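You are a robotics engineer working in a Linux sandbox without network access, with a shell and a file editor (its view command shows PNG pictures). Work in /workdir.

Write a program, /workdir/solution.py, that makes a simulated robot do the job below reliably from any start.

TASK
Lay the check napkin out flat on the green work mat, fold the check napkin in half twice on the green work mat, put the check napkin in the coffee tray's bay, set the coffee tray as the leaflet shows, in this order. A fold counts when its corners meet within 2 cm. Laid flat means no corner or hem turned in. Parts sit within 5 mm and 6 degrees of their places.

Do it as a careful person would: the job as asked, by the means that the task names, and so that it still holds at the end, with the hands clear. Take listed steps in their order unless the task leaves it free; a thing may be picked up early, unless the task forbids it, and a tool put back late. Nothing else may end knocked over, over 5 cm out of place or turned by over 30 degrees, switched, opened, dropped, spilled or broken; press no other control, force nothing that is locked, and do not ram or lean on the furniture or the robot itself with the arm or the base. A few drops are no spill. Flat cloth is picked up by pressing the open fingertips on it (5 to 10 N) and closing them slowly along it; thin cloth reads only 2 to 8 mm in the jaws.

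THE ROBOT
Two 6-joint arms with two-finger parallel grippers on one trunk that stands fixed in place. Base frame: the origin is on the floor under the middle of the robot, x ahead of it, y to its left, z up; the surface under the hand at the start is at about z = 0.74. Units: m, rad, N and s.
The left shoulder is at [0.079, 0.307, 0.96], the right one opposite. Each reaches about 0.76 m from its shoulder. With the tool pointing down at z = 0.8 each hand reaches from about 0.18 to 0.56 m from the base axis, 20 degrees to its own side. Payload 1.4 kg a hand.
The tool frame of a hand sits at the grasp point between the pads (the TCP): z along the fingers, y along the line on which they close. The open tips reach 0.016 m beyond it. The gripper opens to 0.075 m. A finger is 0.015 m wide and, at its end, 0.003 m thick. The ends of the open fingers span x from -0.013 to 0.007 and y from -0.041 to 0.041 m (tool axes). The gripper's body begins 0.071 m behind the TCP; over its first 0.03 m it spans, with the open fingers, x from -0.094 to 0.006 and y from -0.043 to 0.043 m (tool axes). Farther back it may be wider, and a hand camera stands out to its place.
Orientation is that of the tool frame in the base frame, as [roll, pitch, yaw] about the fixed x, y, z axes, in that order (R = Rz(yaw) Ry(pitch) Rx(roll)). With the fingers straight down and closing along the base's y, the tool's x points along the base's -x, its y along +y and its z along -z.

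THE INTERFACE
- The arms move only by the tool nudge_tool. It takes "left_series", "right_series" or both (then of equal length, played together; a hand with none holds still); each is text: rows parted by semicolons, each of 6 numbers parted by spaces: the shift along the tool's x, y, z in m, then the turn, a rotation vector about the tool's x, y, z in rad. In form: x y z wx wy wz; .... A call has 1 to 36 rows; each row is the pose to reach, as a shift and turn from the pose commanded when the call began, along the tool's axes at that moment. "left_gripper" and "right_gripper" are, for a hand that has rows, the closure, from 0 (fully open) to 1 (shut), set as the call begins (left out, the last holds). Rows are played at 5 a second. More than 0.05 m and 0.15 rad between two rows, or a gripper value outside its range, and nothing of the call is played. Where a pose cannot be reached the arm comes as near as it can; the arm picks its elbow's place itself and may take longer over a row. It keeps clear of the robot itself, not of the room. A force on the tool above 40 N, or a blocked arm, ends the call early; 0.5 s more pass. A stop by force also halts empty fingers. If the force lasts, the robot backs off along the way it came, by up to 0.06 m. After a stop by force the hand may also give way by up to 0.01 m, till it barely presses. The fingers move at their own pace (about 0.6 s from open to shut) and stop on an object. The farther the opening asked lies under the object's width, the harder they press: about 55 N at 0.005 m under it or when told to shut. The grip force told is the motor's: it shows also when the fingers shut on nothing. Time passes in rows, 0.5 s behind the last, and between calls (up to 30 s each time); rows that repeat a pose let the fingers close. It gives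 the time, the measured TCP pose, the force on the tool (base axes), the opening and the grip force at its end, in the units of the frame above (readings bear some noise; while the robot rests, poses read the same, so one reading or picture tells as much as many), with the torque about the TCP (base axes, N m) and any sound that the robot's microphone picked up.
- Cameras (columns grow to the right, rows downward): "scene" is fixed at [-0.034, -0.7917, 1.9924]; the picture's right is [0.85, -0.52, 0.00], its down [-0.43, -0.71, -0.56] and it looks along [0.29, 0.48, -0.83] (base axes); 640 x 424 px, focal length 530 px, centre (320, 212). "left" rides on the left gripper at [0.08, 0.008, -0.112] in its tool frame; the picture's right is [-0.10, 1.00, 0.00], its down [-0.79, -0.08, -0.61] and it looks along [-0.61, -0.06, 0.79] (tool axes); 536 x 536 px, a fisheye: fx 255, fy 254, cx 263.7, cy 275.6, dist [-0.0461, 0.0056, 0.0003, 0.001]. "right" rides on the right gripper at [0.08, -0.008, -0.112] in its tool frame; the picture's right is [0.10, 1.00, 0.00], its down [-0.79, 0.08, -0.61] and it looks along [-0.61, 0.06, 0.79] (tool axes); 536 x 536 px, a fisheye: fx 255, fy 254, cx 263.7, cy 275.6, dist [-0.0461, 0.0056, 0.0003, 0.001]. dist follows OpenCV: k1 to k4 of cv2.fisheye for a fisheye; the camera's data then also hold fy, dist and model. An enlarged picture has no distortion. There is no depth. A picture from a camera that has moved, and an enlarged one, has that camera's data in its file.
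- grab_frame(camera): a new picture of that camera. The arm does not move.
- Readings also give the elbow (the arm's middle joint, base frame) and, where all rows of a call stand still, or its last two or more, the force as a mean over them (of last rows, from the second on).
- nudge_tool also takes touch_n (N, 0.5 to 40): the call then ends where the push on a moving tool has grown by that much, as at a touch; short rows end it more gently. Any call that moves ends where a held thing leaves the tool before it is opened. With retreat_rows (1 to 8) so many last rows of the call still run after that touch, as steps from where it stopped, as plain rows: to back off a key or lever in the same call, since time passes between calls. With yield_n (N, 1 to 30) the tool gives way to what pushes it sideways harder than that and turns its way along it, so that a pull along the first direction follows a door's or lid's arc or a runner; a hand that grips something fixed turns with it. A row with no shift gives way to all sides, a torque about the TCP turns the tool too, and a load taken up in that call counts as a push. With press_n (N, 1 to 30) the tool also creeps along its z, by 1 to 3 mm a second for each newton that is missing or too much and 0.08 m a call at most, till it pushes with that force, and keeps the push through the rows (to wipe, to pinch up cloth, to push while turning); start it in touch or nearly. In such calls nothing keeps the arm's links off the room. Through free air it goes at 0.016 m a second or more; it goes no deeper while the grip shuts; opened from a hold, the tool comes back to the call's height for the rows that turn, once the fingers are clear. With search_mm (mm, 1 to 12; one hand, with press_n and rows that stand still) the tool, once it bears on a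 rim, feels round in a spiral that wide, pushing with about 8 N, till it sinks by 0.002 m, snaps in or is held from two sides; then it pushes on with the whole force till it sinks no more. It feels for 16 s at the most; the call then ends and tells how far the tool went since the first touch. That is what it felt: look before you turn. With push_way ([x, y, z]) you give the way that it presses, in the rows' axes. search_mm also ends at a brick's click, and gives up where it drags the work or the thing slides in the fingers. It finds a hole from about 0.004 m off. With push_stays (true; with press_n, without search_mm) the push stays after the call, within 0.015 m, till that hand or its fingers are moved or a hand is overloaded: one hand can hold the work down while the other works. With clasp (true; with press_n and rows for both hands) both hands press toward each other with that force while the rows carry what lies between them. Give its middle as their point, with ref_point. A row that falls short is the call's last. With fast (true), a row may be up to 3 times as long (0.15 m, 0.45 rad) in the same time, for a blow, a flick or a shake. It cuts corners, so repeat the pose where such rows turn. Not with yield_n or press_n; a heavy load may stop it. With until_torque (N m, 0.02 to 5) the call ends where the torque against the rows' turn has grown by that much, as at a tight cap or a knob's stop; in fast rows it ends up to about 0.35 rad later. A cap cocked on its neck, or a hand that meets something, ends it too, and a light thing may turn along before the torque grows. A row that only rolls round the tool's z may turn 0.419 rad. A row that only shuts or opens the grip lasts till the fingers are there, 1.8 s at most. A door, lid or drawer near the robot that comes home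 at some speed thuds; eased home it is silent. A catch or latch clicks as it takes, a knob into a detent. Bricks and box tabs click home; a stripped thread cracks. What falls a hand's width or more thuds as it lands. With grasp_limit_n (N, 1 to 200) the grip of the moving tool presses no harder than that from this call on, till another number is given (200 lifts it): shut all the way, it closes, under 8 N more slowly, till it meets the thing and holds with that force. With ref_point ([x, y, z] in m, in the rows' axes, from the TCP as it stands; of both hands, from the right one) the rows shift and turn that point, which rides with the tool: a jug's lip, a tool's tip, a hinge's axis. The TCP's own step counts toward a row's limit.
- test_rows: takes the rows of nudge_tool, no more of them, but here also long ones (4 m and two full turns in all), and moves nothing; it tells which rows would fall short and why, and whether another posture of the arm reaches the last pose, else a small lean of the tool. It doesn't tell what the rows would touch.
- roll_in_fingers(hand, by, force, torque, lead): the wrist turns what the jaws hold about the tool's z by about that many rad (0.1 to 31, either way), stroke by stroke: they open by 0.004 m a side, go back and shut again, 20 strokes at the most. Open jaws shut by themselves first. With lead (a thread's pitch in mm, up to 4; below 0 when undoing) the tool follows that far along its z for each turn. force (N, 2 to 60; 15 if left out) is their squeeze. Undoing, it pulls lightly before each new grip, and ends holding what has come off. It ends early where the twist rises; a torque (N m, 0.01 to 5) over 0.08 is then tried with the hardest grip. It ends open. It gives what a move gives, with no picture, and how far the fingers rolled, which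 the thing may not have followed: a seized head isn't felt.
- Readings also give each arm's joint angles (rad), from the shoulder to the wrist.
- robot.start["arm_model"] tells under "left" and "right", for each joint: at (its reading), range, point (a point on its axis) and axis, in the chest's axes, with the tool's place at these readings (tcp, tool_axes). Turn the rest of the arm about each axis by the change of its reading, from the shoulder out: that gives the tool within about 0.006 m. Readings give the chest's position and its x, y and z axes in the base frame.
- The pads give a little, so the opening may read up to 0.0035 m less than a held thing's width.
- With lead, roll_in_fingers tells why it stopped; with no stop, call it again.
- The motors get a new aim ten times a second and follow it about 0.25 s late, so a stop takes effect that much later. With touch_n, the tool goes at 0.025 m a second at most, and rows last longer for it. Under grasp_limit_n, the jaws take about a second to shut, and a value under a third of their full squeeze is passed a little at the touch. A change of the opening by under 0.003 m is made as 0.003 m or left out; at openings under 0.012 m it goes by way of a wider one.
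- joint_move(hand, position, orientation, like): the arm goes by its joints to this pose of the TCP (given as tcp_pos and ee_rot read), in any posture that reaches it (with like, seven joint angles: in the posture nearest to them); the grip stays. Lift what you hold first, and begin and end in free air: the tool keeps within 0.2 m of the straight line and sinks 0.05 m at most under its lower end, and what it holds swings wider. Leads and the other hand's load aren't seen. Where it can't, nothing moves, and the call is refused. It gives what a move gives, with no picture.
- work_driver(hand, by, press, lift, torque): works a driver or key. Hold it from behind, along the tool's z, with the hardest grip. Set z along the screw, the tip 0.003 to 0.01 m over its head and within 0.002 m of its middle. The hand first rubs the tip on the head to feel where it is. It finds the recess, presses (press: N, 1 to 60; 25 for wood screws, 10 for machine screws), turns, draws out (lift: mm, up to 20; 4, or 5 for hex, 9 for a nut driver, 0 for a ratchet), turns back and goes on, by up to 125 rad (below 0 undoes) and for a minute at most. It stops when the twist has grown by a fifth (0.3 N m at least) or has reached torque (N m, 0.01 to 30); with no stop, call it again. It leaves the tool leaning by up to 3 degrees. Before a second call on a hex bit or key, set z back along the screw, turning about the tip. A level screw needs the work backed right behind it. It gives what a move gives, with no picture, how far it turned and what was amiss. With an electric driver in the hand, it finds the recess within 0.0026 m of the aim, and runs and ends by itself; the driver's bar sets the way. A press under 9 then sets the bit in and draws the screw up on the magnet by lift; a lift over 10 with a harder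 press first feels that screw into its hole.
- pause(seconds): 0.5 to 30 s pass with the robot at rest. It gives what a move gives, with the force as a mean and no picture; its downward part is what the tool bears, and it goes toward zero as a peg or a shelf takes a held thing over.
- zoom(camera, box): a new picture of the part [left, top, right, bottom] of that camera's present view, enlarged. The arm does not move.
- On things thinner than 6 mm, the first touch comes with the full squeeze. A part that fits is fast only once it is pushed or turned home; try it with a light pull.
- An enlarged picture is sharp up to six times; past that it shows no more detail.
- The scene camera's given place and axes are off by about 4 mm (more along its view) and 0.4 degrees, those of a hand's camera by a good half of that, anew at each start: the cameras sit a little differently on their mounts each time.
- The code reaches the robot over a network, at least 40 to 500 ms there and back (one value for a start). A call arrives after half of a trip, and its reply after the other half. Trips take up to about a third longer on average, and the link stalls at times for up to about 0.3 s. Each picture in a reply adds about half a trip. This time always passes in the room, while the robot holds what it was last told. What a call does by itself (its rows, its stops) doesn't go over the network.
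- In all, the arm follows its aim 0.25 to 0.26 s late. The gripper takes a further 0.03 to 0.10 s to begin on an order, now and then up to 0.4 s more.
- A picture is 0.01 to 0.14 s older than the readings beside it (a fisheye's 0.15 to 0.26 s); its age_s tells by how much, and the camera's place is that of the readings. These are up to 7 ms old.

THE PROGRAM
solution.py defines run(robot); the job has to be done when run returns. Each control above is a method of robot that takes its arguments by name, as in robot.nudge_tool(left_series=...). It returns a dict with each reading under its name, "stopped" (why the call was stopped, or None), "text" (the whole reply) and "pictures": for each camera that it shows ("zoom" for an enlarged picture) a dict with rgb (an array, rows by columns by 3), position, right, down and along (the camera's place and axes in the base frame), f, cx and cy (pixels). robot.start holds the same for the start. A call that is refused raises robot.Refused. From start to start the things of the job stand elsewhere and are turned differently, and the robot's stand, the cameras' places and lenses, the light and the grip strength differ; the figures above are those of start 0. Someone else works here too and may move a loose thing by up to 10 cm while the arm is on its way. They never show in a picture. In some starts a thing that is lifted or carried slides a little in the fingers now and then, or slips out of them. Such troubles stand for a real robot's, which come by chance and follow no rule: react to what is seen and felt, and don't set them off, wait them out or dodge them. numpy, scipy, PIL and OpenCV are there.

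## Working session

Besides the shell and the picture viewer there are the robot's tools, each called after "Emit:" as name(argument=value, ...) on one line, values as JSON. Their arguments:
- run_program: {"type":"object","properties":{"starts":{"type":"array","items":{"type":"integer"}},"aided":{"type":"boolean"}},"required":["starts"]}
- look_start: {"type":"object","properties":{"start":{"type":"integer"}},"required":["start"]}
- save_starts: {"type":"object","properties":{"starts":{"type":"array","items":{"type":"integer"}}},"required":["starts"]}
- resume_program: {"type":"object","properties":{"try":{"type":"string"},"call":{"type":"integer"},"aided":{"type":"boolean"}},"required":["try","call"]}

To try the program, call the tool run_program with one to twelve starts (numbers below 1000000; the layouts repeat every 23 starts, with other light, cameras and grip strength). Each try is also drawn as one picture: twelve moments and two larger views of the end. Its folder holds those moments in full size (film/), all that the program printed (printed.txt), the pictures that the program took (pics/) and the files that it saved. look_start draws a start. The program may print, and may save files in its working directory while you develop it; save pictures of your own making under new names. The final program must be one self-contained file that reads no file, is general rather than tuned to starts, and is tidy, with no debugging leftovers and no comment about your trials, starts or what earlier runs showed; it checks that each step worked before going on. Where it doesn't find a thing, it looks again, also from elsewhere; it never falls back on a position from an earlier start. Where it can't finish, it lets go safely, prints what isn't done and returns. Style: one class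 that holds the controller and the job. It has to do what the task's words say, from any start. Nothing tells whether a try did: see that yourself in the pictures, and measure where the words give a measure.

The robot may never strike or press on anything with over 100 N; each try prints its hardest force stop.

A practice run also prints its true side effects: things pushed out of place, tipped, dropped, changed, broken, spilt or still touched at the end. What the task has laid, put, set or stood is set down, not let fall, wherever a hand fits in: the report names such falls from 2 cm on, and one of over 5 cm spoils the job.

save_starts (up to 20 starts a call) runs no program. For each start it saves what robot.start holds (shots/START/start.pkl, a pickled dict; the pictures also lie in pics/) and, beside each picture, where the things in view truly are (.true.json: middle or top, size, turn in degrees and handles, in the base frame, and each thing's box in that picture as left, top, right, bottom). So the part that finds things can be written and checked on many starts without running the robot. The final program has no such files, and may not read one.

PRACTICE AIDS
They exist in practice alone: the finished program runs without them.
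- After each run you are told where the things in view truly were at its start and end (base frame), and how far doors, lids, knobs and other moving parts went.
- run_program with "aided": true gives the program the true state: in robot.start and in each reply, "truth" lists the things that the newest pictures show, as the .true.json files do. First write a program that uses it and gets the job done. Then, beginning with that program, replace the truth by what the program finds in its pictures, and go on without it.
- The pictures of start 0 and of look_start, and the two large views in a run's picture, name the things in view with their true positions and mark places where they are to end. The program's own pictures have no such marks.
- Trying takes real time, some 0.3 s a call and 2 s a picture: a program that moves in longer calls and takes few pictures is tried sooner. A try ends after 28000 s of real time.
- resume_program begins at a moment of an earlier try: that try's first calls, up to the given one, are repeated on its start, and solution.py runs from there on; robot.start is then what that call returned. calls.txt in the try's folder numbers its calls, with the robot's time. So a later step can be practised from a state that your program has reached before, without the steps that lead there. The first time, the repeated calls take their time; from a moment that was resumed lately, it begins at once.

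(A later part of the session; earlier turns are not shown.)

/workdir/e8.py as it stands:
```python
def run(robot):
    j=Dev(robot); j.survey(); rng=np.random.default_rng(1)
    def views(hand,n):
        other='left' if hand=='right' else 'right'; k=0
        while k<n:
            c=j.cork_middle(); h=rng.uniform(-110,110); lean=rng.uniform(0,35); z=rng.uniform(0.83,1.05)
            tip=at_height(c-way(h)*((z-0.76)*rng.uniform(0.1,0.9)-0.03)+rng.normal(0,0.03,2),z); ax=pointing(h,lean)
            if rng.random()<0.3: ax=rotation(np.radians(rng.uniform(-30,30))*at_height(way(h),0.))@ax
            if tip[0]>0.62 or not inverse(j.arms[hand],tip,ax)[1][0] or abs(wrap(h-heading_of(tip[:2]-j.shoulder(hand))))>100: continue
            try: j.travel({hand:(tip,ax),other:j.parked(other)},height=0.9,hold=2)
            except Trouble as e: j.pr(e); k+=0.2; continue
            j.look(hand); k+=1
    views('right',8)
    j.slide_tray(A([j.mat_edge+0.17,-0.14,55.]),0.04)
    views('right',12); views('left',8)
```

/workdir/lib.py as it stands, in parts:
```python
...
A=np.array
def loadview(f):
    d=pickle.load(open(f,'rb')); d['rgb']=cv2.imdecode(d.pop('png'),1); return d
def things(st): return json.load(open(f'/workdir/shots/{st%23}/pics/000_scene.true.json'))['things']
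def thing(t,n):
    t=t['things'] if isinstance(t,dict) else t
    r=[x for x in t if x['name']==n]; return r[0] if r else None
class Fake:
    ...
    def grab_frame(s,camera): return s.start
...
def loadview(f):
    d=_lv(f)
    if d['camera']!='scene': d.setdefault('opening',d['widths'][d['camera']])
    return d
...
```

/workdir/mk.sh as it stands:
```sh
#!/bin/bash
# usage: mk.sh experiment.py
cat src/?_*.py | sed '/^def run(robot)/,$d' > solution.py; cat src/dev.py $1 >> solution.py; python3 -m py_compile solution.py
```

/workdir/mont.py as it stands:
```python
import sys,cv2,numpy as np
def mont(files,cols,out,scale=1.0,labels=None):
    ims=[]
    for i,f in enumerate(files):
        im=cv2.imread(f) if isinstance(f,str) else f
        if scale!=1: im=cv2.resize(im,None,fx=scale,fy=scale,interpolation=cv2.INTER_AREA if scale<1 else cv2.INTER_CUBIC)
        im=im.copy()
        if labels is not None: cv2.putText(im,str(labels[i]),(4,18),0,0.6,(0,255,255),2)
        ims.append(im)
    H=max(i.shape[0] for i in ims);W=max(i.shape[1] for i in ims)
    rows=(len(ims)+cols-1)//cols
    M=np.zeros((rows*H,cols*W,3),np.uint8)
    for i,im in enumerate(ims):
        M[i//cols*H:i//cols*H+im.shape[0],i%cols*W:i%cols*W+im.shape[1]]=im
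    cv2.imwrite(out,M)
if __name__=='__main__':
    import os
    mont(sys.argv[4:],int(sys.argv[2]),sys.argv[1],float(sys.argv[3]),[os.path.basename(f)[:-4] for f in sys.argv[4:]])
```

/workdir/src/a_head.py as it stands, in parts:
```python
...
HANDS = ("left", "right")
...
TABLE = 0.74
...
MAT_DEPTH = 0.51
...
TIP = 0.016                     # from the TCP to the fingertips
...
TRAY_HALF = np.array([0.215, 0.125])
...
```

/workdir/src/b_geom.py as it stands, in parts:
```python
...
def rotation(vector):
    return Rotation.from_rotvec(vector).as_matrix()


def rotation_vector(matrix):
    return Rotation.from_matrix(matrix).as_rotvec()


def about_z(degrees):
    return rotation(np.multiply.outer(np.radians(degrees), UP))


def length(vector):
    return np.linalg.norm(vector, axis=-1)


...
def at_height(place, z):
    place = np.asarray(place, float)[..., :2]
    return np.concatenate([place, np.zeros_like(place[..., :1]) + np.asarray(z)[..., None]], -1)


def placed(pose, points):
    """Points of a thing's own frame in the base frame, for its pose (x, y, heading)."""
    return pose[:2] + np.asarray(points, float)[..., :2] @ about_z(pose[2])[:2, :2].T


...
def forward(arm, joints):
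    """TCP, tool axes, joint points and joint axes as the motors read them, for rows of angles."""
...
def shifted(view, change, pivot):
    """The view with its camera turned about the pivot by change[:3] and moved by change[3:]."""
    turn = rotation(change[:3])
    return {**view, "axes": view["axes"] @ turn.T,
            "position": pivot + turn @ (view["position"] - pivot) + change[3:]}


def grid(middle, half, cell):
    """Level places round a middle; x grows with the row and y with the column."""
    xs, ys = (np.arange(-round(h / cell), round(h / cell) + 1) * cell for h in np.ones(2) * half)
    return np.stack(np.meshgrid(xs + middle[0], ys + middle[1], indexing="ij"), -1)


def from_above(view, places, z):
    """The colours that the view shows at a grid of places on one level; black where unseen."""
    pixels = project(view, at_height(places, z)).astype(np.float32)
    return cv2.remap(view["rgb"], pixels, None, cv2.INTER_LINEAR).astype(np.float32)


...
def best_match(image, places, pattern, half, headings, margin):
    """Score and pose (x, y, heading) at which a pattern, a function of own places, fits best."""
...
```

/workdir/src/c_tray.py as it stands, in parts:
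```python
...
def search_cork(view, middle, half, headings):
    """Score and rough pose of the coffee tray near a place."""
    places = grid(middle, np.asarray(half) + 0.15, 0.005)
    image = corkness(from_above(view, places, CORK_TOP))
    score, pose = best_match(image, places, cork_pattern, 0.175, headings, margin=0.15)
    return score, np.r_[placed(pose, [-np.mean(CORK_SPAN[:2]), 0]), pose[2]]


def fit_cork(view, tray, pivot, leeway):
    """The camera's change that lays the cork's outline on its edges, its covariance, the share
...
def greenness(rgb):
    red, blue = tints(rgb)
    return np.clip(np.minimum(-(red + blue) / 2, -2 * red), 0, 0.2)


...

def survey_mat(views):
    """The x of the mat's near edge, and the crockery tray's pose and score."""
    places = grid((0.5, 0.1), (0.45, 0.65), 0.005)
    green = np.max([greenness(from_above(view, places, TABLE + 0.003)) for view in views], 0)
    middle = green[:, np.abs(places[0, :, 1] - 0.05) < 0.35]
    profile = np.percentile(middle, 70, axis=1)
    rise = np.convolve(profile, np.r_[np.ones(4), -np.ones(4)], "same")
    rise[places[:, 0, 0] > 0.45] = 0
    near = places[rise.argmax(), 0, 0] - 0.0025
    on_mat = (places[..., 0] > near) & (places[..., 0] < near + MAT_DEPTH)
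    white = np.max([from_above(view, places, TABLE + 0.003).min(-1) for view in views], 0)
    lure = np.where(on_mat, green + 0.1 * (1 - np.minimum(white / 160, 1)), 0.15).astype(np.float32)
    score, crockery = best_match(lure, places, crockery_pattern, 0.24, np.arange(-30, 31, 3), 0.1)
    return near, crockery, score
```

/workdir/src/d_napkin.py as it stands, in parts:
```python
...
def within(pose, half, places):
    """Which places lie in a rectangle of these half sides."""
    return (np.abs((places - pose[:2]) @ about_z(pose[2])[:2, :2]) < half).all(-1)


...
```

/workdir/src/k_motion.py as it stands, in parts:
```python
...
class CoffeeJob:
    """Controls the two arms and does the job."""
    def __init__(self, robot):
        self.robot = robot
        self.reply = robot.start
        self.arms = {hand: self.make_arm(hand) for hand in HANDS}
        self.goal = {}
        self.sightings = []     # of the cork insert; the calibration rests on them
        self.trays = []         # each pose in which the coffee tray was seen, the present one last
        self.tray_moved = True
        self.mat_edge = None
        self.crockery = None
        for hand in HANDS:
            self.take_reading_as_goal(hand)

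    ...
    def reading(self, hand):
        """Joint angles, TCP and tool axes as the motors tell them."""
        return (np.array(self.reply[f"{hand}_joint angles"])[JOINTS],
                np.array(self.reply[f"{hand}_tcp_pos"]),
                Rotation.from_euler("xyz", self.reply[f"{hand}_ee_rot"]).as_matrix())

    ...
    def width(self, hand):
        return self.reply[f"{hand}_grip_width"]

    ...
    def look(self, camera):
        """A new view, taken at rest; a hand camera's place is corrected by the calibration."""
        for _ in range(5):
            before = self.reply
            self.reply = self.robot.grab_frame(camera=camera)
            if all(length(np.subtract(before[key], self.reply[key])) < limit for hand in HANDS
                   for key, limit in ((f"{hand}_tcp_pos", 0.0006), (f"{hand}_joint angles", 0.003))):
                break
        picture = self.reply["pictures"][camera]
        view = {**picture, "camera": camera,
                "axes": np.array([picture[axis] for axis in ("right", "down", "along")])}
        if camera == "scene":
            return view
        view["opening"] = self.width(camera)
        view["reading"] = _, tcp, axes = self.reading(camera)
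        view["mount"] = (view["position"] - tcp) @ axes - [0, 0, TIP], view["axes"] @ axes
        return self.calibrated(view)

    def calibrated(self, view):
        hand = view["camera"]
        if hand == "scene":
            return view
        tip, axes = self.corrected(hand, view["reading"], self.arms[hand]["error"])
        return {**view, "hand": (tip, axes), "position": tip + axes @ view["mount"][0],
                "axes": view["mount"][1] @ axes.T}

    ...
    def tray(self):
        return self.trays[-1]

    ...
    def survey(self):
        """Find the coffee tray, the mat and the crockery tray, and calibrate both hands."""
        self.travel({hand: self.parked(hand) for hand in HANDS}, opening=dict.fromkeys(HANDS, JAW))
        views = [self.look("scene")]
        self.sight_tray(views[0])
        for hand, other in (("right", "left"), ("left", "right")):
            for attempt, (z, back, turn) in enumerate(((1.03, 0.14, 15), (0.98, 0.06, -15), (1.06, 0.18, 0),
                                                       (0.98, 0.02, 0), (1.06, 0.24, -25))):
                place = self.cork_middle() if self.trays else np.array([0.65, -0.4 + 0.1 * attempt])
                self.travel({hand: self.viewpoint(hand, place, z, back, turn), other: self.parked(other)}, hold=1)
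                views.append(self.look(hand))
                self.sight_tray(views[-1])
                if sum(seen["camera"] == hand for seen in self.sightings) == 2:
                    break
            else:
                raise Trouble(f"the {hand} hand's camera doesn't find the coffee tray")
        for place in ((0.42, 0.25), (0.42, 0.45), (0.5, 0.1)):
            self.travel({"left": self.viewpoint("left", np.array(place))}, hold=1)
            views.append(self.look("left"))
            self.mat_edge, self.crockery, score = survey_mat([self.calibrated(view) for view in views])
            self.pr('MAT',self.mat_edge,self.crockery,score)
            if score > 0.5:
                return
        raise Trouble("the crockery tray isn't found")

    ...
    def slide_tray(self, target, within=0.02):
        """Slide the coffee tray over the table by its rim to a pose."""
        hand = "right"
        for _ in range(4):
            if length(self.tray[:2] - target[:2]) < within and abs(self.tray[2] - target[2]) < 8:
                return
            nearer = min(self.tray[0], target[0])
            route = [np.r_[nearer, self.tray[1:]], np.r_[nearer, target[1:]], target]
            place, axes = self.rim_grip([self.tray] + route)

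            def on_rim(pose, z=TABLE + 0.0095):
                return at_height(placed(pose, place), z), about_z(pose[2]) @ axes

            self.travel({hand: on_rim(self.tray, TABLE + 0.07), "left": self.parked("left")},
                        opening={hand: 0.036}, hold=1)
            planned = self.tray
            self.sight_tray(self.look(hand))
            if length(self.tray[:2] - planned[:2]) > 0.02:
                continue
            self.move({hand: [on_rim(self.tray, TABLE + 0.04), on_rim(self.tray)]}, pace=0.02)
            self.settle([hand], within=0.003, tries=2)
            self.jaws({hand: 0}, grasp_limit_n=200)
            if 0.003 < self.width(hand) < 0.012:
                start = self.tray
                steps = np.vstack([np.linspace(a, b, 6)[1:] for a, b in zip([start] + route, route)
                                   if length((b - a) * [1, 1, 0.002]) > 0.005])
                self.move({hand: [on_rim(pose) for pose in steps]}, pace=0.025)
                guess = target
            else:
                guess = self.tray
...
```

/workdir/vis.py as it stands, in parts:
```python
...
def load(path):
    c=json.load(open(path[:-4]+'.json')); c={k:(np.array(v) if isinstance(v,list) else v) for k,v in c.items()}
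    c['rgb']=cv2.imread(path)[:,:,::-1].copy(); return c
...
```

Emit:
run_program(starts=[0,11,14,6], aided=true)

```text
start 0: the program crashed; ended at 3 s after 2 calls; force stops 0; side effects: none; picture: runs/017_start0/film.png
truly, at the start (base frame, m): check napkin middle [0.481, -0.065, 0.763], its own corners [[0.52, 0.063, 0.743], [0.489, -0.054, 0.74], [0.372, -0.16, 0.741], [0.527, -0.074, 0.751]], 20% lying open; coffee tray's bay top [0.476, -0.371, 0.746], turned -75.0 degrees; coffee tray middle [0.567, -0.346, 0.75], turned -75.0 degrees; blue coffee beaker middle [0.34, 0.325, 0.771], turned -94.0 degrees; blue coffee beaker middle [0.419, 0.234, 0.771], turned -94.0 degrees; cream pourer middle [0.504, 0.229, 0.778], turned -94.0 degrees; small tumbler middle [0.51, 0.313, 0.782], turned -94.0 degrees; small tumbler middle [0.589, 0.223, 0.782], turned -94.0 degrees; yellow sugar pot middle [0.425, 0.319, 0.77], turned -94.0 degrees; sugar pot lid middle [0.335, 0.24, 0.759], turned -94.0 degrees; crockery tray middle [0.465, 0.274, 0.746], turned -94.0 degrees
truly, at the end (base frame, m): check napkin middle [0.481, -0.065, 0.763], its own corners [[0.52, 0.063, 0.743], [0.489, -0.054, 0.74], [0.372, -0.16, 0.741], [0.527, -0.074, 0.751]], 20% lying open; coffee tray's bay top [0.476, -0.371, 0.746], turned -75.0 degrees; coffee tray middle [0.567, -0.346, 0.75], turned -75.0 degrees; blue coffee beaker middle [0.34, 0.325, 0.771], turned -94.0 degrees; blue coffee beaker middle [0.419, 0.234, 0.771], turned -94.0 degrees; cream pourer middle [0.504, 0.229, 0.778], turned -94.0 degrees; small tumbler middle [0.51, 0.313, 0.782], turned -94.0 degrees; small tumbler middle [0.589, 0.223, 0.782], turned -94.0 degrees; yellow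 sugar pot middle [0.425, 0.319, 0.77], turned -94.0 degrees; sugar pot lid middle [0.335, 0.24, 0.759], turned -94.0 degrees; crockery tray middle [0.465, 0.274, 0.746], turned -94.0 degrees
Traceback (most recent call last):
  File "solution.py", line 1085, in run
    j=Dev(robot); j.survey(); rng=np.random.default_rng(1)
                  ~~~~~~~~^^
  File "solution.py", line 754, in survey
    views = [self.look("scene")]
             ~~~~~~~~~^^^^^^^^^
  File "solution.py", line 1045, in look
    v=CoffeeJob.look(s,camera); s.nv+=1
  File "solution.py", line 652, in look
    if all(length(np.subtract(before[key], self.reply[key])) < limit for hand in HANDS
       ~~~^^^^^^^^^^^^^^^^^^^^^^^^^^^^^^^^^^^^^^^^^^^^^^^^^^^^^^^^^^^^^^^^^^^^^^^^^^^^
  File "solution.py", line 652, in <genexpr>
    if all(length(np.subtract(before[key], self.reply[key])) < limit for hand in HANDS
                                           ~~~~~~~~~~^^^^^
KeyError: 'left_tcp_pos'

start 11: the program crashed; ended at 4 s after 2 calls; force stops 0; side effects: none; picture: runs/017_start11/film.png
truly, at the start (base frame, m): check napkin middle [0.481, 0.135, 0.763], its own corners [[0.52, 0.263, 0.743], [0.489, 0.146, 0.74], [0.372, 0.04, 0.741], [0.527, 0.126, 0.751]], 20% lying open; coffee tray's bay top [0.445, -0.223, 0.746], turned -86.0 degrees; coffee tray middle [0.539, -0.217, 0.75], turned -86.0 degrees; blue coffee beaker middle [0.324, 0.537, 0.771], turned -85.0 degrees; blue coffee beaker middle [0.417, 0.46, 0.771], turned -85.0 degrees; cream pourer middle [0.501, 0.468, 0.778], turned -85.0 degrees; small tumbler middle [0.494, 0.552, 0.782], turned -85.0 degrees; small tumbler middle [0.586, 0.475, 0.782], turned -85.0 degrees; yellow sugar pot middle [0.409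, 0.544, 0.77], turned -85.0 degrees; sugar pot lid middle [0.332, 0.452, 0.759], turned -85.0 degrees; crockery tray middle [0.455, 0.506, 0.746], turned -85.0 degrees
truly, at the end (base frame, m): check napkin middle [0.481, 0.135, 0.763], its own corners [[0.52, 0.263, 0.743], [0.489, 0.146, 0.74], [0.372, 0.04, 0.741], [0.527, 0.126, 0.751]], 20% lying open; green work mat top [0.52, 0.15, 0.74], turned 0.0 degrees; coffee tray's bay top [0.445, -0.223, 0.746], turned -86.0 degrees; coffee tray middle [0.539, -0.217, 0.75], turned -86.0 degrees; blue coffee beaker middle [0.324, 0.537, 0.771], turned -85.0 degrees; blue coffee beaker middle [0.417, 0.46, 0.771], turned -85.0 degrees; cream pourer middle [0.501, 0.468, 0.778], turned -85.0 degrees; small tumbler middle [0.494, 0.552, 0.782], turned -85.0 degrees; small tumbler middle [0.586, 0.475, 0.782], turned -85.0 degrees; yellow sugar pot middle [0.409, 0.544, 0.77], turned -85.0 degrees; sugar pot lid middle [0.332, 0.452, 0.759], turned -85.0 degrees; crockery tray middle [0.455, 0.506, 0.746], turned -85.0 degrees
Traceback (most recent call last):
  File "solution.py", line 1085, in run
    j=Dev(robot); j.survey(); rng=np.random.default_rng(1)
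                  ~~~~~~~~^^
  File "solution.py", line 754, in survey
    views = [self.look("scene")]
             ~~~~~~~~~^^^^^^^^^
  File "solution.py", line 1045, in look
    v=CoffeeJob.look(s,camera); s.nv+=1
  File "solution.py", line 652, in look
    if all(length(np.subtract(before[key], self.reply[key])) < limit for hand in HANDS
       ~~~^^^^^^^^^^^^^^^^^^^^^^^^^^^^^^^^^^^^^^^^^^^^^^^^^^^^^^^^^^^^^^^^^^^^^^^^^^^^
  File "solution.py", line 652, in <genexpr>
    if all(length(np.subtract(before[key], self.reply[key])) < limit for hand in HANDS
                                           ~~~~~~~~~~^^^^^
KeyError: 'left_tcp_pos'

start 14: the program crashed; ended at 3 s after 2 calls; force stops 0; side effects: none; picture: runs/017_start14/film.png
truly, at the start (base frame, m): check napkin middle [0.531, 0.035, 0.763], its own corners [[0.57, 0.163, 0.743], [0.539, 0.046, 0.74], [0.422, -0.06, 0.741], [0.577, 0.026, 0.751]], 20% lying open; coffee tray's bay top [0.512, -0.258, 0.746], turned -87.0 degrees; coffee tray middle [0.607, -0.253, 0.75], turned -87.0 degrees; blue coffee beaker middle [0.39, 0.456, 0.771], turned -92.0 degrees; blue coffee beaker middle [0.471, 0.367, 0.771], turned -92.0 degrees; cream pourer middle [0.556, 0.364, 0.778], turned -92.0 degrees; small tumbler middle [0.559, 0.449, 0.782], turned -92.0 degrees; small tumbler middle [0.641, 0.36, 0.782], turned -92.0 degrees; yellow sugar pot middle [0.475, 0.452, 0.77], turned -92.0 degrees; sugar pot lid middle [0.386, 0.371, 0.759], turned -92.0 degrees; crockery tray middle [0.515, 0.408, 0.746], turned -92.0 degrees
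truly, at the end (base frame, m): check napkin middle [0.531, 0.035, 0.763], its own corners [[0.57, 0.163, 0.743], [0.539, 0.046, 0.74], [0.422, -0.06, 0.741], [0.577, 0.026, 0.751]], 20% lying open; coffee tray's bay top [0.512, -0.258, 0.746], turned -87.0 degrees; coffee tray middle [0.607, -0.253, 0.75], turned -87.0 degrees; blue coffee beaker middle [0.39, 0.456, 0.771], turned -92.0 degrees; blue coffee beaker middle [0.471, 0.367, 0.771], turned -92.0 degrees; cream pourer middle [0.556, 0.364, 0.778], turned -92.0 degrees; small tumbler middle [0.559, 0.449, 0.782], turned -92.0 degrees; small tumbler middle [0.641, 0.36, 0.782], turned -92.0 degrees; yellow sugar pot middle [0.475, 0.452, 0.77], turned -92.0 degrees; sugar pot lid middle [0.386, 0.371, 0.759], turned -92.0 degrees; crockery tray middle [0.515, 0.408, 0.746], turned -92.0 degrees
Traceback (most recent call last):
  File "solution.py", line 1085, in run
    j=Dev(robot); j.survey(); rng=np.random.default_rng(1)
                  ~~~~~~~~^^
  File "solution.py", line 754, in survey
    views = [self.look("scene")]
             ~~~~~~~~~^^^^^^^^^
  File "solution.py", line 1045, in look
    v=CoffeeJob.look(s,camera); s.nv+=1
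  File "solution.py", line 652, in look
    if all(length(np.subtract(before[key], self.reply[key])) < limit for hand in HANDS
       ~~~^^^^^^^^^^^^^^^^^^^^^^^^^^^^^^^^^^^^^^^^^^^^^^^^^^^^^^^^^^^^^^^^^^^^^^^^^^^^
  File "solution.py", line 652, in <genexpr>
    if all(length(np.subtract(before[key], self.reply[key])) < limit for hand in HANDS
                                           ~~~~~~~~~~^^^^^
KeyError: 'left_tcp_pos'

start 6: the program crashed; ended at 2 s after 2 calls; force stops 0; side effects: none; picture: runs/017_start6/film.png
truly, at the start (base frame, m): check napkin middle [0.481, -0.065, 0.763], its own corners [[0.52, 0.063, 0.743], [0.489, -0.054, 0.74], [0.372, -0.16, 0.741], [0.527, -0.074, 0.751]], 20% lying open; green work mat top [0.52, -0.05, 0.74], turned 0.0 degrees; coffee tray's bay top [0.478, -0.372, 0.746], turned -104.0 degrees; coffee tray middle [0.57, -0.395, 0.75], turned -104.0 degrees; blue coffee beaker middle [0.364, 0.262, 0.771], turned -82.0 degrees; blue coffee beaker middle [0.459, 0.189, 0.771], turned -82.0 degrees; cream pourer middle [0.543, 0.2, 0.778], turned -82.0 degrees; small tumbler middle [0.532, 0.285, 0.782], turned -82.0 degrees; small tumbler middle [0.628, 0.212, 0.782], turned -82.0 degrees; yellow sugar pot middle [0.448, 0.273, 0.77], turned -82.0 degrees; sugar pot lid middle [0.375, 0.178, 0.759], turned -82.0 degrees; crockery tray middle [0.496, 0.237, 0.746], turned -82.0 degrees
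truly, at the end (base frame, m): check napkin middle [0.481, -0.065, 0.763], its own corners [[0.52, 0.063, 0.743], [0.489, -0.054, 0.74], [0.372, -0.16, 0.741], [0.527, -0.074, 0.751]], 20% lying open; green work mat top [0.52, -0.05, 0.74], turned 0.0 degrees; coffee tray's bay top [0.478, -0.372, 0.746], turned -104.0 degrees; coffee tray middle [0.57, -0.395, 0.75], turned -104.0 degrees; blue coffee beaker middle [0.364, 0.262, 0.771], turned -82.0 degrees; blue coffee beaker middle [0.459, 0.189, 0.771], turned -82.0 degrees; cream pourer middle [0.543, 0.2, 0.778], turned -82.0 degrees; small tumbler middle [0.532, 0.285, 0.782], turned -82.0 degrees; small tumbler middle [0.628, 0.212, 0.782], turned -82.0 degrees; yellow sugar pot middle [0.448, 0.273, 0.77], turned -82.0 degrees; sugar pot lid middle [0.375, 0.178, 0.759], turned -82.0 degrees; crockery tray middle [0.496, 0.237, 0.746], turned -82.0 degrees
Traceback (most recent call last):
  File "solution.py", line 1085, in run
    j=Dev(robot); j.survey(); rng=np.random.default_rng(1)
                  ~~~~~~~~^^
  File "solution.py", line 754, in survey
    views = [self.look("scene")]
             ~~~~~~~~~^^^^^^^^^
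  File "solution.py", line 1045, in look
    v=CoffeeJob.look(s,camera); s.nv+=1
  File "solution.py", line 652, in look
    if all(length(np.subtract(before[key], self.reply[key])) < limit for hand in HANDS
       ~~~^^^^^^^^^^^^^^^^^^^^^^^^^^^^^^^^^^^^^^^^^^^^^^^^^^^^^^^^^^^^^^^^^^^^^^^^^^^^
  File "solution.py", line 652, in <genexpr>
    if all(length(np.subtract(before[key], self.reply[key])) < limit for hand in HANDS
                                           ~~~~~~~~~~^^^^^
KeyError: 'left_tcp_pos'
```

View /workdir/v/a.png

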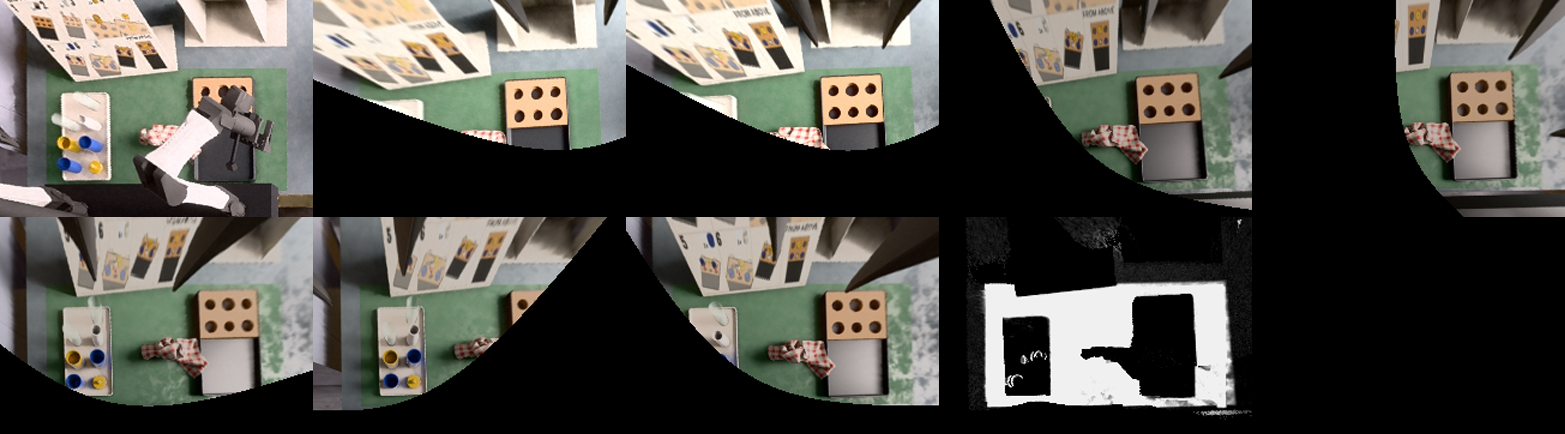

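```bash
cd /workdir; python3 - <<'E'
s=open('/workdir/src/k_motion.py').read()
a=s.index("        for _ in range(5):\n            before"); b=s.index("    def calibrated(")
s=s[:a]+'''        for _ in range(4):
            picture = self.robot.grab_frame(camera=camera)["pictures"][camera]
            view = {**picture, "camera": camera,
                    "axes": np.array([picture[axis] for axis in ("right", "down", "along")])}
            if camera == "scene":
                return view
            view.update(reading=self.reading(camera), opening=self.width(camera), mount=self.mount(camera, picture))
            if length(view["mount"][0] - self.mounts[camera][0]) < 0.001:
                break
            self.reply = self.robot.pause(seconds=0.5)
        return self.calibrated(view)

    def mount(self, hand, picture):
        """Where a hand's camera sits, from the fingertips and in the tool's axes."""
        _, tcp, axes = self.reading(hand)
        return ((picture["position"] - tcp) @ axes - [0, 0, TIP],
                np.array([picture[axis] for axis in ("right", "down", "along")]) @ axes)

'''+s[b:]
s=s.replace('''        self.goal = {}
''','''        self.mounts = {hand: self.mount(hand, robot.start["pictures"][hand]) for hand in HANDS}
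        self.goal = {}
''')
open('/workdir/src/k_motion.py','w').write(s)
s=open('/workdir/src/c_tray.py').read()
a=s.index("def survey_mat")
s=s[:a]+'''def survey_mat(views, tray):
    """The x of the mat's near edge, and the crockery tray's pose and score."""
    places = grid((0.5, 0.15), (0.45, 0.65), 0.005)
    green = np.max([greenness(from_above(view, places, TABLE + 0.003)) for view in views], 0)
    profile = np.percentile(green[:, np.abs(places[0, :, 1] - 0.05) < 0.4], 80, axis=1)
    near = places[(np.convolve(profile > 0.5 * profile.max(), np.ones(4))[3:] == 4).argmax(), 0, 0] - 0.0025
    on_mat = (places[..., 0] > near) & (places[..., 0] < near + MAT_DEPTH) & ~within(tray, TRAY_HALF + 0.02, places)
    white = np.max([from_above(view, places, TABLE + 0.003).min(-1) for view in views], 0)
    lure = np.where(on_mat, green + 0.1 * (1 - np.minimum(white / 160, 1)), 0.15).astype(np.float32)
    score, crockery = best_match(lure, places, crockery_pattern, 0.24, np.arange(-30, 31, 3), 0.1)
    return near, crockery, score
'''
open('/workdir/src/c_tray.py','w').write(s)
s=open('/workdir/src/k_motion.py').read()
s=s.replace("for view in views])\n","for view in views], self.tray)\n")
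open('/workdir/src/k_motion.py','w').write(s)
E
python3 - <<'E'
from lib import *
for d in sorted(glob.glob('runs/016*')+glob.glob('runs/009*')+glob.glob('runs/008*')):
    V=[loadview(f) for f in sorted(glob.glob(d+'/view*.pkl'))[:8]]; V=[v for v in V if v['by']=='survey']
    T=things(int(d.split('start')[1])); t=thing(T,'coffee tray'); c=thing(T,'crockery tray')
    print(d,*survey_mat(V[:6],A([*t['centre'][:2],t['yaw']+90])),c['centre'][:2],c['yaw']+90)
j=CoffeeJob(Fake(0)); print(j.mounts['left'][0], j.look('left')['mount'][0])
E
./mk.sh e8.py
```

```text
runs/008_start12 0.15749999999999997 [0.38  0.385 3.   ] 0.7207017 [0.389, 0.379] 1.0
runs/008_start15 0.2675 [0.475 0.42  3.   ] 0.7621285 [0.466, 0.401] 0.0
runs/008_start3 0.21249999999999997 [ 0.43  0.38 12.  ] 0.80609965 [0.423, 0.388] 12.0
runs/008_start6 0.2525 [0.485 0.24  9.   ] 0.88510543 [0.496, 0.237] 8.0
runs/008_start7 0.2025 [0.44 0.47 0.  ] 0.6403952 [0.438, 0.421] -2.0
runs/009_start0 0.2575 [ 0.465  0.285 -3.   ] 0.86481583 [0.465, 0.274] -4.0
runs/009_start11 0.2575 [0.465 0.505 6.   ] 0.71137637 [0.455, 0.506] 5.0
runs/009_start14 0.3075 [0.515 0.43  0.   ] 0.8267707 [0.515, 0.408] -2.0
runs/009_start19 0.2625 [0.485 0.385 6.   ] 0.747073 [0.471, 0.375] 4.0
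runs/009_start5 0.1925 [ 0.47  -0.175  9.   ] 0.6300795 [0.413, 0.483] -4.0
runs/016_start0 0.2575 [ 0.465  0.285 -3.   ] 0.8670538 [0.465, 0.274] -4.0
runs/016_start11 0.2625 [0.465 0.505 6.   ] 0.7198958 [0.455, 0.506] 5.0
runs/016_start12 0.16749999999999998 [0.38  0.385 3.   ] 0.78075176 [0.389, 0.379] 1.0
runs/016_start14 0.3075 [0.515 0.43  0.   ] 0.8227771 [0.515, 0.408] -2.0
runs/016_start19 0.2625 [0.485 0.385 6.   ] 0.74689233 [0.471, 0.375] 4.0
[ 0.0804  0.0079 -0.128 ] [ 0.0804  0.0079 -0.128 ]
```

Emit:
run_program(starts=[11], aided=true)

```text
start 11: the program ran to its end; ended at 158 s after 96 calls; force stops 0; side effects: none; picture: runs/018_start11/film.png
truly, at the start (base frame, m): check napkin middle [0.481, 0.135, 0.763], its own corners [[0.52, 0.263, 0.743], [0.489, 0.146, 0.74], [0.372, 0.04, 0.741], [0.527, 0.126, 0.751]], 20% lying open; coffee tray's bay top [0.445, -0.223, 0.746], turned -86.0 degrees; coffee tray middle [0.539, -0.217, 0.75], turned -86.0 degrees; blue coffee beaker middle [0.324, 0.537, 0.771], turned -85.0 degrees; blue coffee beaker middle [0.417, 0.46, 0.771], turned -85.0 degrees; cream pourer middle [0.501, 0.468, 0.778], turned -85.0 degrees; small tumbler middle [0.494, 0.552, 0.782], turned -85.0 degrees; small tumbler middle [0.586, 0.475, 0.782], turned -85.0 degrees; yellow sugar pot middle [0.409, 0.544, 0.77], turned -85.0 degrees; sugar pot lid middle [0.332, 0.452, 0.759], turned -85.0 degrees; crockery tray middle [0.455, 0.506, 0.746], turned -85.0 degrees
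truly, at the end (base frame, m): check napkin middle [0.448, 0.158, 0.76], its own corners [[0.529, 0.272, 0.741], [0.476, 0.154, 0.74], [0.326, 0.056, 0.741], [0.484, 0.143, 0.773]], 21% lying open; green work mat top [0.52, 0.15, 0.74], turned 0.0 degrees; coffee tray's bay top [0.373, -0.209, 0.746], turned -37.0 degrees; coffee tray middle [0.43, -0.133, 0.75], turned -37.0 degrees; blue coffee beaker middle [0.324, 0.537, 0.771], turned -85.0 degrees; blue coffee beaker middle [0.417, 0.46, 0.771], turned -85.0 degrees; cream pourer middle [0.501, 0.468, 0.778], turned -85.0 degrees; small tumbler middle [0.494, 0.552, 0.782], turned -85.0 degrees; small tumbler middle [0.586, 0.475, 0.782], turned -85.0 degrees; yellow sugar pot middle [0.409, 0.544, 0.77], turned -85.0 degrees; sugar pot lid middle [0.332, 0.452, 0.759], turned -85.0 degrees
```

```bash
cd /workdir && cat > t16.py <<'E'
from lib import *
import sys,os
np.set_printoptions(precision=1,suppress=True)
def data(d):
    if os.path.exists(f'runs/{d}/cal.pkl'): return pickle.load(open(f'runs/{d}/cal.pkl','rb'))
    out=[]
    for f in sorted(glob.glob(f'runs/{d}/view*.pkl')):
        v=loadview(f); t=thing(v['truth'],'coffee tray'); b=thing(v['truth'],"coffee tray's bay")
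        if v['camera']=='scene' or not t: continue
        true=A([*t['centre'][:2],t['yaw']+90]); mid=placed(true,[.114,0])
        (score,tray),tr=max(((search_cork(w,mid,(.08,.08),true[2]+np.arange(-8,9,4)),w) for w in [shifted(v,np.r_[np.radians(k)*v['axes'][0],0,0,0],v['hand'][0]) for k in(-6,-3,0,3,6)]),key=lambda r:r[0][0])
        if score<.33: continue
        piv=v['hand'][0]; ch,cov,share,miss=fit_cork(tr,tray,piv,A([.05,.05,.1,.03,.03,.015]))
        if share<.6 or miss>.35: continue
        back=about_z(tray[2]).T
        out.append(dict(h=v['camera'],r=v['reading'],true=true,place=back@(piv+ch[3:]-at_height(tray,0.)),axes=back@rotation(ch[:3])@tr['axes'].T@v['mount'][1],cov=cov,f=f[-7:-4]))
    pickle.dump(out,open(f'runs/{d}/cal.pkl','wb')); return out
if __name__=='__main__':
  for d in sys.argv[1:]:
    D=data(d); j=CoffeeJob(Fake(int(d.split('start')[1])))
    for h in HANDS:
        arm=j.arms[h]
        for s in D:
            if s['h']!=h: continue
            T=about_z(s['true'][2]); tip=T@s['place']+at_height(s['true'],0.); ax=T@s['axes']; q,tcp,R=s['r']
            e=tip-TIP*ax[:,2]-tcp; sw=rotation(q[0]*arm['axis'][0])
            print(h[0],s['f'],'q',np.degrees(q).round(),'e(arm)',1000*e@sw,'rot(arm)',np.degrees(rotation_vector(ax@R.T))@sw,'model',1000*(forward(arm,q[None])[0][0]-tcp))
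E
python3 t16.py 018_start11
```

```text
l 004 q [ 43.  12.  80.  55. 100.  15.] e(arm) [-10.7  -3.7  -2.9] rot(arm) [-1.7  1.8  1.6] model [-0.5 -0.2 -0.3]
l 005 q [ 38.   4. 104.  32.  80. -16.] e(arm) [-11.   -0.3  -6.2] rot(arm) [-2.   1.9  0.8] model [-0.1  0.2 -0.2]
l 006 q [  9. -12. 100.  69.  92.  -1.] e(arm) [-13.2  -2.9   1.1] rot(arm) [-2.5  1.   1.6] model [-0.2  0.1 -0.4]
l 029 q [ 38.  49.  24.  85.  86. -17.] e(arm) [-5.8  7.5 -2.4] rot(arm) [-2.2  2.2  1.2] model [ 0.1 -0.1  0.6]
l 030 q [ 27.  41.  50.  84.  89. -35.] e(arm) [-3.3  4.6  0.4] rot(arm) [-2.2  1.8  1.6] model [-0.   0.2 -0. ]
l 031 q [ 48.  47.  36.  75. 119.  50.] e(arm) [-7.2  4.2 -8.2] rot(arm) [-1.8  1.4  0.8] model [-0.4 -0.6 -0.3]
l 032 q [ 34.  41.  56.  58.  81. -23.] e(arm) [-6.7  5.3 -3.2] rot(arm) [-2.2  2.1  0.6] model [-0.1 -0.1 -0.3]
l 033 q [ 41.  54.  41.  63.  68. -49.] e(arm) [-8.2 10.6 -4.9] rot(arm) [-2.4  2.4  1. ] model [-0.4 -0.3 -0.5]
l 034 q [ 52.  40.  46.  80. 114.  60.] e(arm) [-10.2   6.4  -8.9] rot(arm) [-1.9  1.1  1.1] model [-0.  -0.   0.4]
l 035 q [ 48.  37.  57.  61. 118.  22.] e(arm) [-6.6  1.3 -7.7] rot(arm) [-1.9  1.6  0.3] model [-0.3 -0.  -0.7]
l 036 q [ 48.  53.  49.  54. 105.  28.] e(arm) [-9.1  3.9 -8.5] rot(arm) [-1.7  1.8  0.5] model [-0.3 -0.  -0.6]
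r 002 q [  7.  23.  62.  73.  84. -15.] e(arm) [-0.5  5.7 11.5] rot(arm) [ 0.3 -5.4 -2.8] model [0.1 0.4 0. ]
r 003 q [10. 24. 73. 65. 96.  9.] e(arm) [1.3 2.9 7. ] rot(arm) [ 0.7 -6.4 -2.4] model [-0.2  0.1  0.1]
r 007 q [  6.  62.  34.  68.  74. -35.] e(arm) [-10.    3.7   4.5] rot(arm) [ 0.2 -4.9 -2.7] model [ 0.1 -0.  -0.1]
r 008 q [ -0.  22.  74.  57.  80. -17.] e(arm) [-1.   3.4 12.6] rot(arm) [ 0.9 -5.3 -2.2] model [-0.1 -0.3  0.1]
r 009 q [ 11.  45.  70.  38. 103.  55.] e(arm) [ 0.3  1.5 13.9] rot(arm) [ 0.8 -6.5 -2.4] model [ 0.3 -0.2  0.2]
r 010 q [ 18.  43.  47.  69. 111.  34.] e(arm) [-0.6  5.4  8. ] rot(arm) [ 0.6 -7.  -2.2] model [-0.1 -0.  -0.3]
r 011 q [ 10.  33.  63.  54. 104. -28.] e(arm) [-3.   8.7 10.6] rot(arm) [ 1.1 -6.5 -2.1] model [-0.   0.6 -0. ]
r 012 q [ 9. 54. 36. 74. 94. 10.] e(arm) [-3.6  5.6  3.7] rot(arm) [ 0.4 -6.2 -2.3] model [-0.4  0.1 -0.4]
r 013 q [ 7. 52. 47. 75. 80. 13.] e(arm) [-0.8  3.7  1.6] rot(arm) [-0.1 -5.3 -2.3] model [-0.4  0.1 -0.9]
r 014 q [13. 21. 72. 63. 89. -4.] e(arm) [-0.6  6.9 10.7] rot(arm) [ 0.8 -5.9 -2.6] model [ 0.3  0.  -0.4]
r 017 q [45. 43. 47. 83. 98. 34.] e(arm) [ 9.6 14.5  3.7] rot(arm) [ 0.  -6.1 -3.3] model [-0.5  0.4 -0.3]
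r 021 q [ 19.  40.  85.  34.  56. -93.] e(arm) [-6.8  8.1 10.3] rot(arm) [ 0.3 -4.  -2.7] model [0.2 0.1 0.1]
r 024 q [21. 39. 69. 52. 59.  1.] e(arm) [2.1 8.4 7.3] rot(arm) [-0.2 -3.8 -3.1] model [0.  0.1 0.1]
r 025 q [ 28.  30.  55.  73.  98. -69.] e(arm) [-8.6  6.3  9.4] rot(arm) [ 2.2 -7.  -3. ] model [0.3 0.  0.6]
r 028 q [ 37.  33.  78.  60. 116.  55.] e(arm) [ 7.2 10.3  5.4] rot(arm) [-0.1 -7.  -3. ] model [ 0.1  0.1 -0.1]
```

```bash
cd /workdir && cat > t17.py <<'E'
from t16 import *
for d in sys.argv[1:]:
    D=data(d); j=CoffeeJob(Fake(int(d.split('start')[1])))
    for h in HANDS:
        arm=j.arms[h]; S=[s for s in D if s['h']==h]; Q=A([s['r'][0] for s in S]); keys=sorted({tuple(s['true']) for s in S})
        p0,R0,pts,axs=forward(arm,Q)
        g=np.cross(axs,p0[:,None]-pts)[...,2]
        for mode in('old','oldt','q','qt','qb','qtb','qtm','qtg','qg'):
            def res(x,show=False):
                dq=x[:6]*(1 if mode[0]=='q' else A([0,0,0,1,1,1]))+(g*x[15:21] if 'g' in mode else 0)
                p,R=forward(arm,Q+dq)[:2]
                if mode[0]=='o': p=p0+rotation(Q[:,:1]*arm['axis'][0])@x[:3]*0.1
                if 't' in mode: p=p+R@x[6:9]
                if 'b' in mode: p=p+x[9:12]
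                if 'm' in mode: R=R@rotation(x[12:15])
                out=[]
                for s,pp,RR,pm,Rm in zip(S,p,R,p0,R0):
                    k=keys.index(tuple(s['true'])); T=about_z(s['true'][2]+x[21+k]); ax=RR@Rm.T@s['r'][2]; tip=pp+s['r'][1]-pm+TIP*ax[:,2]
                    out.append(np.r_[rotation_vector(T@s['axes']@ax.T),T@s['place']+at_height(s['true'],0.)-tip])
                out=A(out)
                if show: return np.sqrt((out**2).mean(0))*[57.3,57.3,57.3,1e3,1e3,1e3]
                W=[np.linalg.cholesky(np.linalg.inv(4*s['cov']+np.diag(np.square([.004]*3+[.001]*3)))).T for s in S]
                return np.r_[np.concatenate([w@o for w,o in zip(W,out)]),x/np.r_[[.1]*6,[.02]*6,[.005]*3,[.1]*6,[.35]*len(keys)]]
            f=least_squares(res,np.zeros(21+len(keys)),loss='soft_l1',f_scale=2); x=f.x
            print(d[4:],h[0],'%-5s'%mode,'cost %5.0f'%f.cost,'rms',res(x,True),'dq',np.degrees(x[:6]),'t',1e3*x[6:9] if 't' in mode else '','b',1e3*x[9:12] if 'b' in mode else '',np.degrees(x[12:15]) if 'm' in mode else '',x[15:21]*57 if 'g' in mode else '')
E
python3 t17.py 018_start11
```

```text
start11 l old   cost    44 rms [0.6 0.4 0.4 3.8 3.9 3.6] dq [-4.7  3.9 -3.4  1.7 -2.1  1.8] t  b   
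start11 l oldt  cost    31 rms [0.6 0.4 0.5 3.2 4.5 3.5] dq [ -4.3   3.8 -11.3   1.7  -2.2   1.6] t [ -5.3   1.4 -13.5] b   
start11 l q     cost    30 rms [0.4 0.5 0.3 3.8 2.  2.8] dq [-1.6  0.   0.7  1.2 -2.5  0.7] t  b   
start11 l qt    cost    21 rms [0.2 0.6 0.3 3.4 2.2 2.1] dq [-1.6  0.8  0.8  0.6 -2.4  0.6] t [-0.7 -0.  -7.6] b   
start11 l qb    cost    26 rms [0.5 0.5 0.3 4.3 2.5 2.3] dq [-1.   0.6  0.7  0.6 -2.4  1. ] t  b [1.7 6.6 4.2]  
start11 l qtb   cost    17 rms [0.3 0.5 0.4 3.9 2.4 2.1] dq [-0.9  0.8  0.   1.1 -2.3  0.9] t [ -3.8  -0.1 -11.6] b [ 3.   6.  -8.8]  
start11 l qtm   cost    17 rms [0.3 0.4 0.2 3.  2.3 1.8] dq [-1.5  1.1  0.6  0.7 -2.3  0.6] t [-0.4  0.2 -9.1] b  [ 0.  -0.5 -0. ] 
start11 l qtg   cost    15 rms [0.2 0.4 0.2 2.4 2.1 1.9] dq [-1.5 -1.   1.   0.5 -2.2  0.6] t [-0.5 -0.2 -5.3] b   [-0.  -2.9 -0.  -3.  -1.1  0.1]
start11 l qg    cost    17 rms [0.3 0.4 0.2 2.6 2.  2. ] dq [-1.5 -1.8  0.6  1.  -2.2  0.6] t  b   [ 0.  -3.5 -0.5 -4.3 -6.6  0.1]
start11 r old   cost   126 rms [0.6 0.2 0.3 3.7 4.8 3.5] dq [-0.8  2.9  4.6 -6.   0.3  2.9] t  b   
start11 r oldt  cost   111 rms [0.5 0.2 0.3 2.3 4.8 3.7] dq [-1.8  2.3  3.1 -6.   0.5  3. ] t [-2.9  2.9 -1.3] b   
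start11 r q     cost   198 rms [0.7 1.3 0.4 7.3 3.8 4.4] dq [ 0.8 -3.8  4.9 -5.5  0.8  3.5] t  b   
start11 r qt    cost   189 rms [0.7 1.5 0.4 7.5 4.1 4.2] dq [ 0.9 -2.7  3.7 -5.3  0.9  3.8] t [ 1.8 -1.9 -4.9] b   
start11 r qb    cost    51 rms [0.5 0.4 0.2 2.8 3.  1.7] dq [ 0.3  1.4 -1.7 -5.1  0.6  3.1] t  b [-27.2  -3.6   7. ]  
start11 r qtb   cost    33 rms [0.5 0.3 0.2 1.9 3.  1.2] dq [ 0.2  1.5 -2.8 -4.2  0.6  2.9] t [-4.3  1.6 -1.5] b [-30.4  -3.9  -1. ]  
start11 r qtm   cost   168 rms [0.9 1.1 0.5 6.7 4.5 3.5] dq [ 0.9 -1.7  1.8 -3.8  0.8  3.6] t [ 5.2 -1.5 -4.4] b  [ 0.1 -1.5  0. ] 
start11 r qtg   cost   133 rms [0.5 1.  0.4 5.8 4.3 2. ] dq [  0.7 -12.4  12.3  -6.5   0.7   3.2] t [0.9 0.4 4.3] b   [ -0.  -15.4  19.9  -9.8  -9.8  -1.9]
start11 r qg    cost   134 rms [0.6 1.1 0.4 6.  4.2 2.3] dq [  0.7 -11.3  11.9  -6.7   0.7   3.2] t  b   [ -0.  -14.4  19.1  -8.1  -6.3  -1.4]
```

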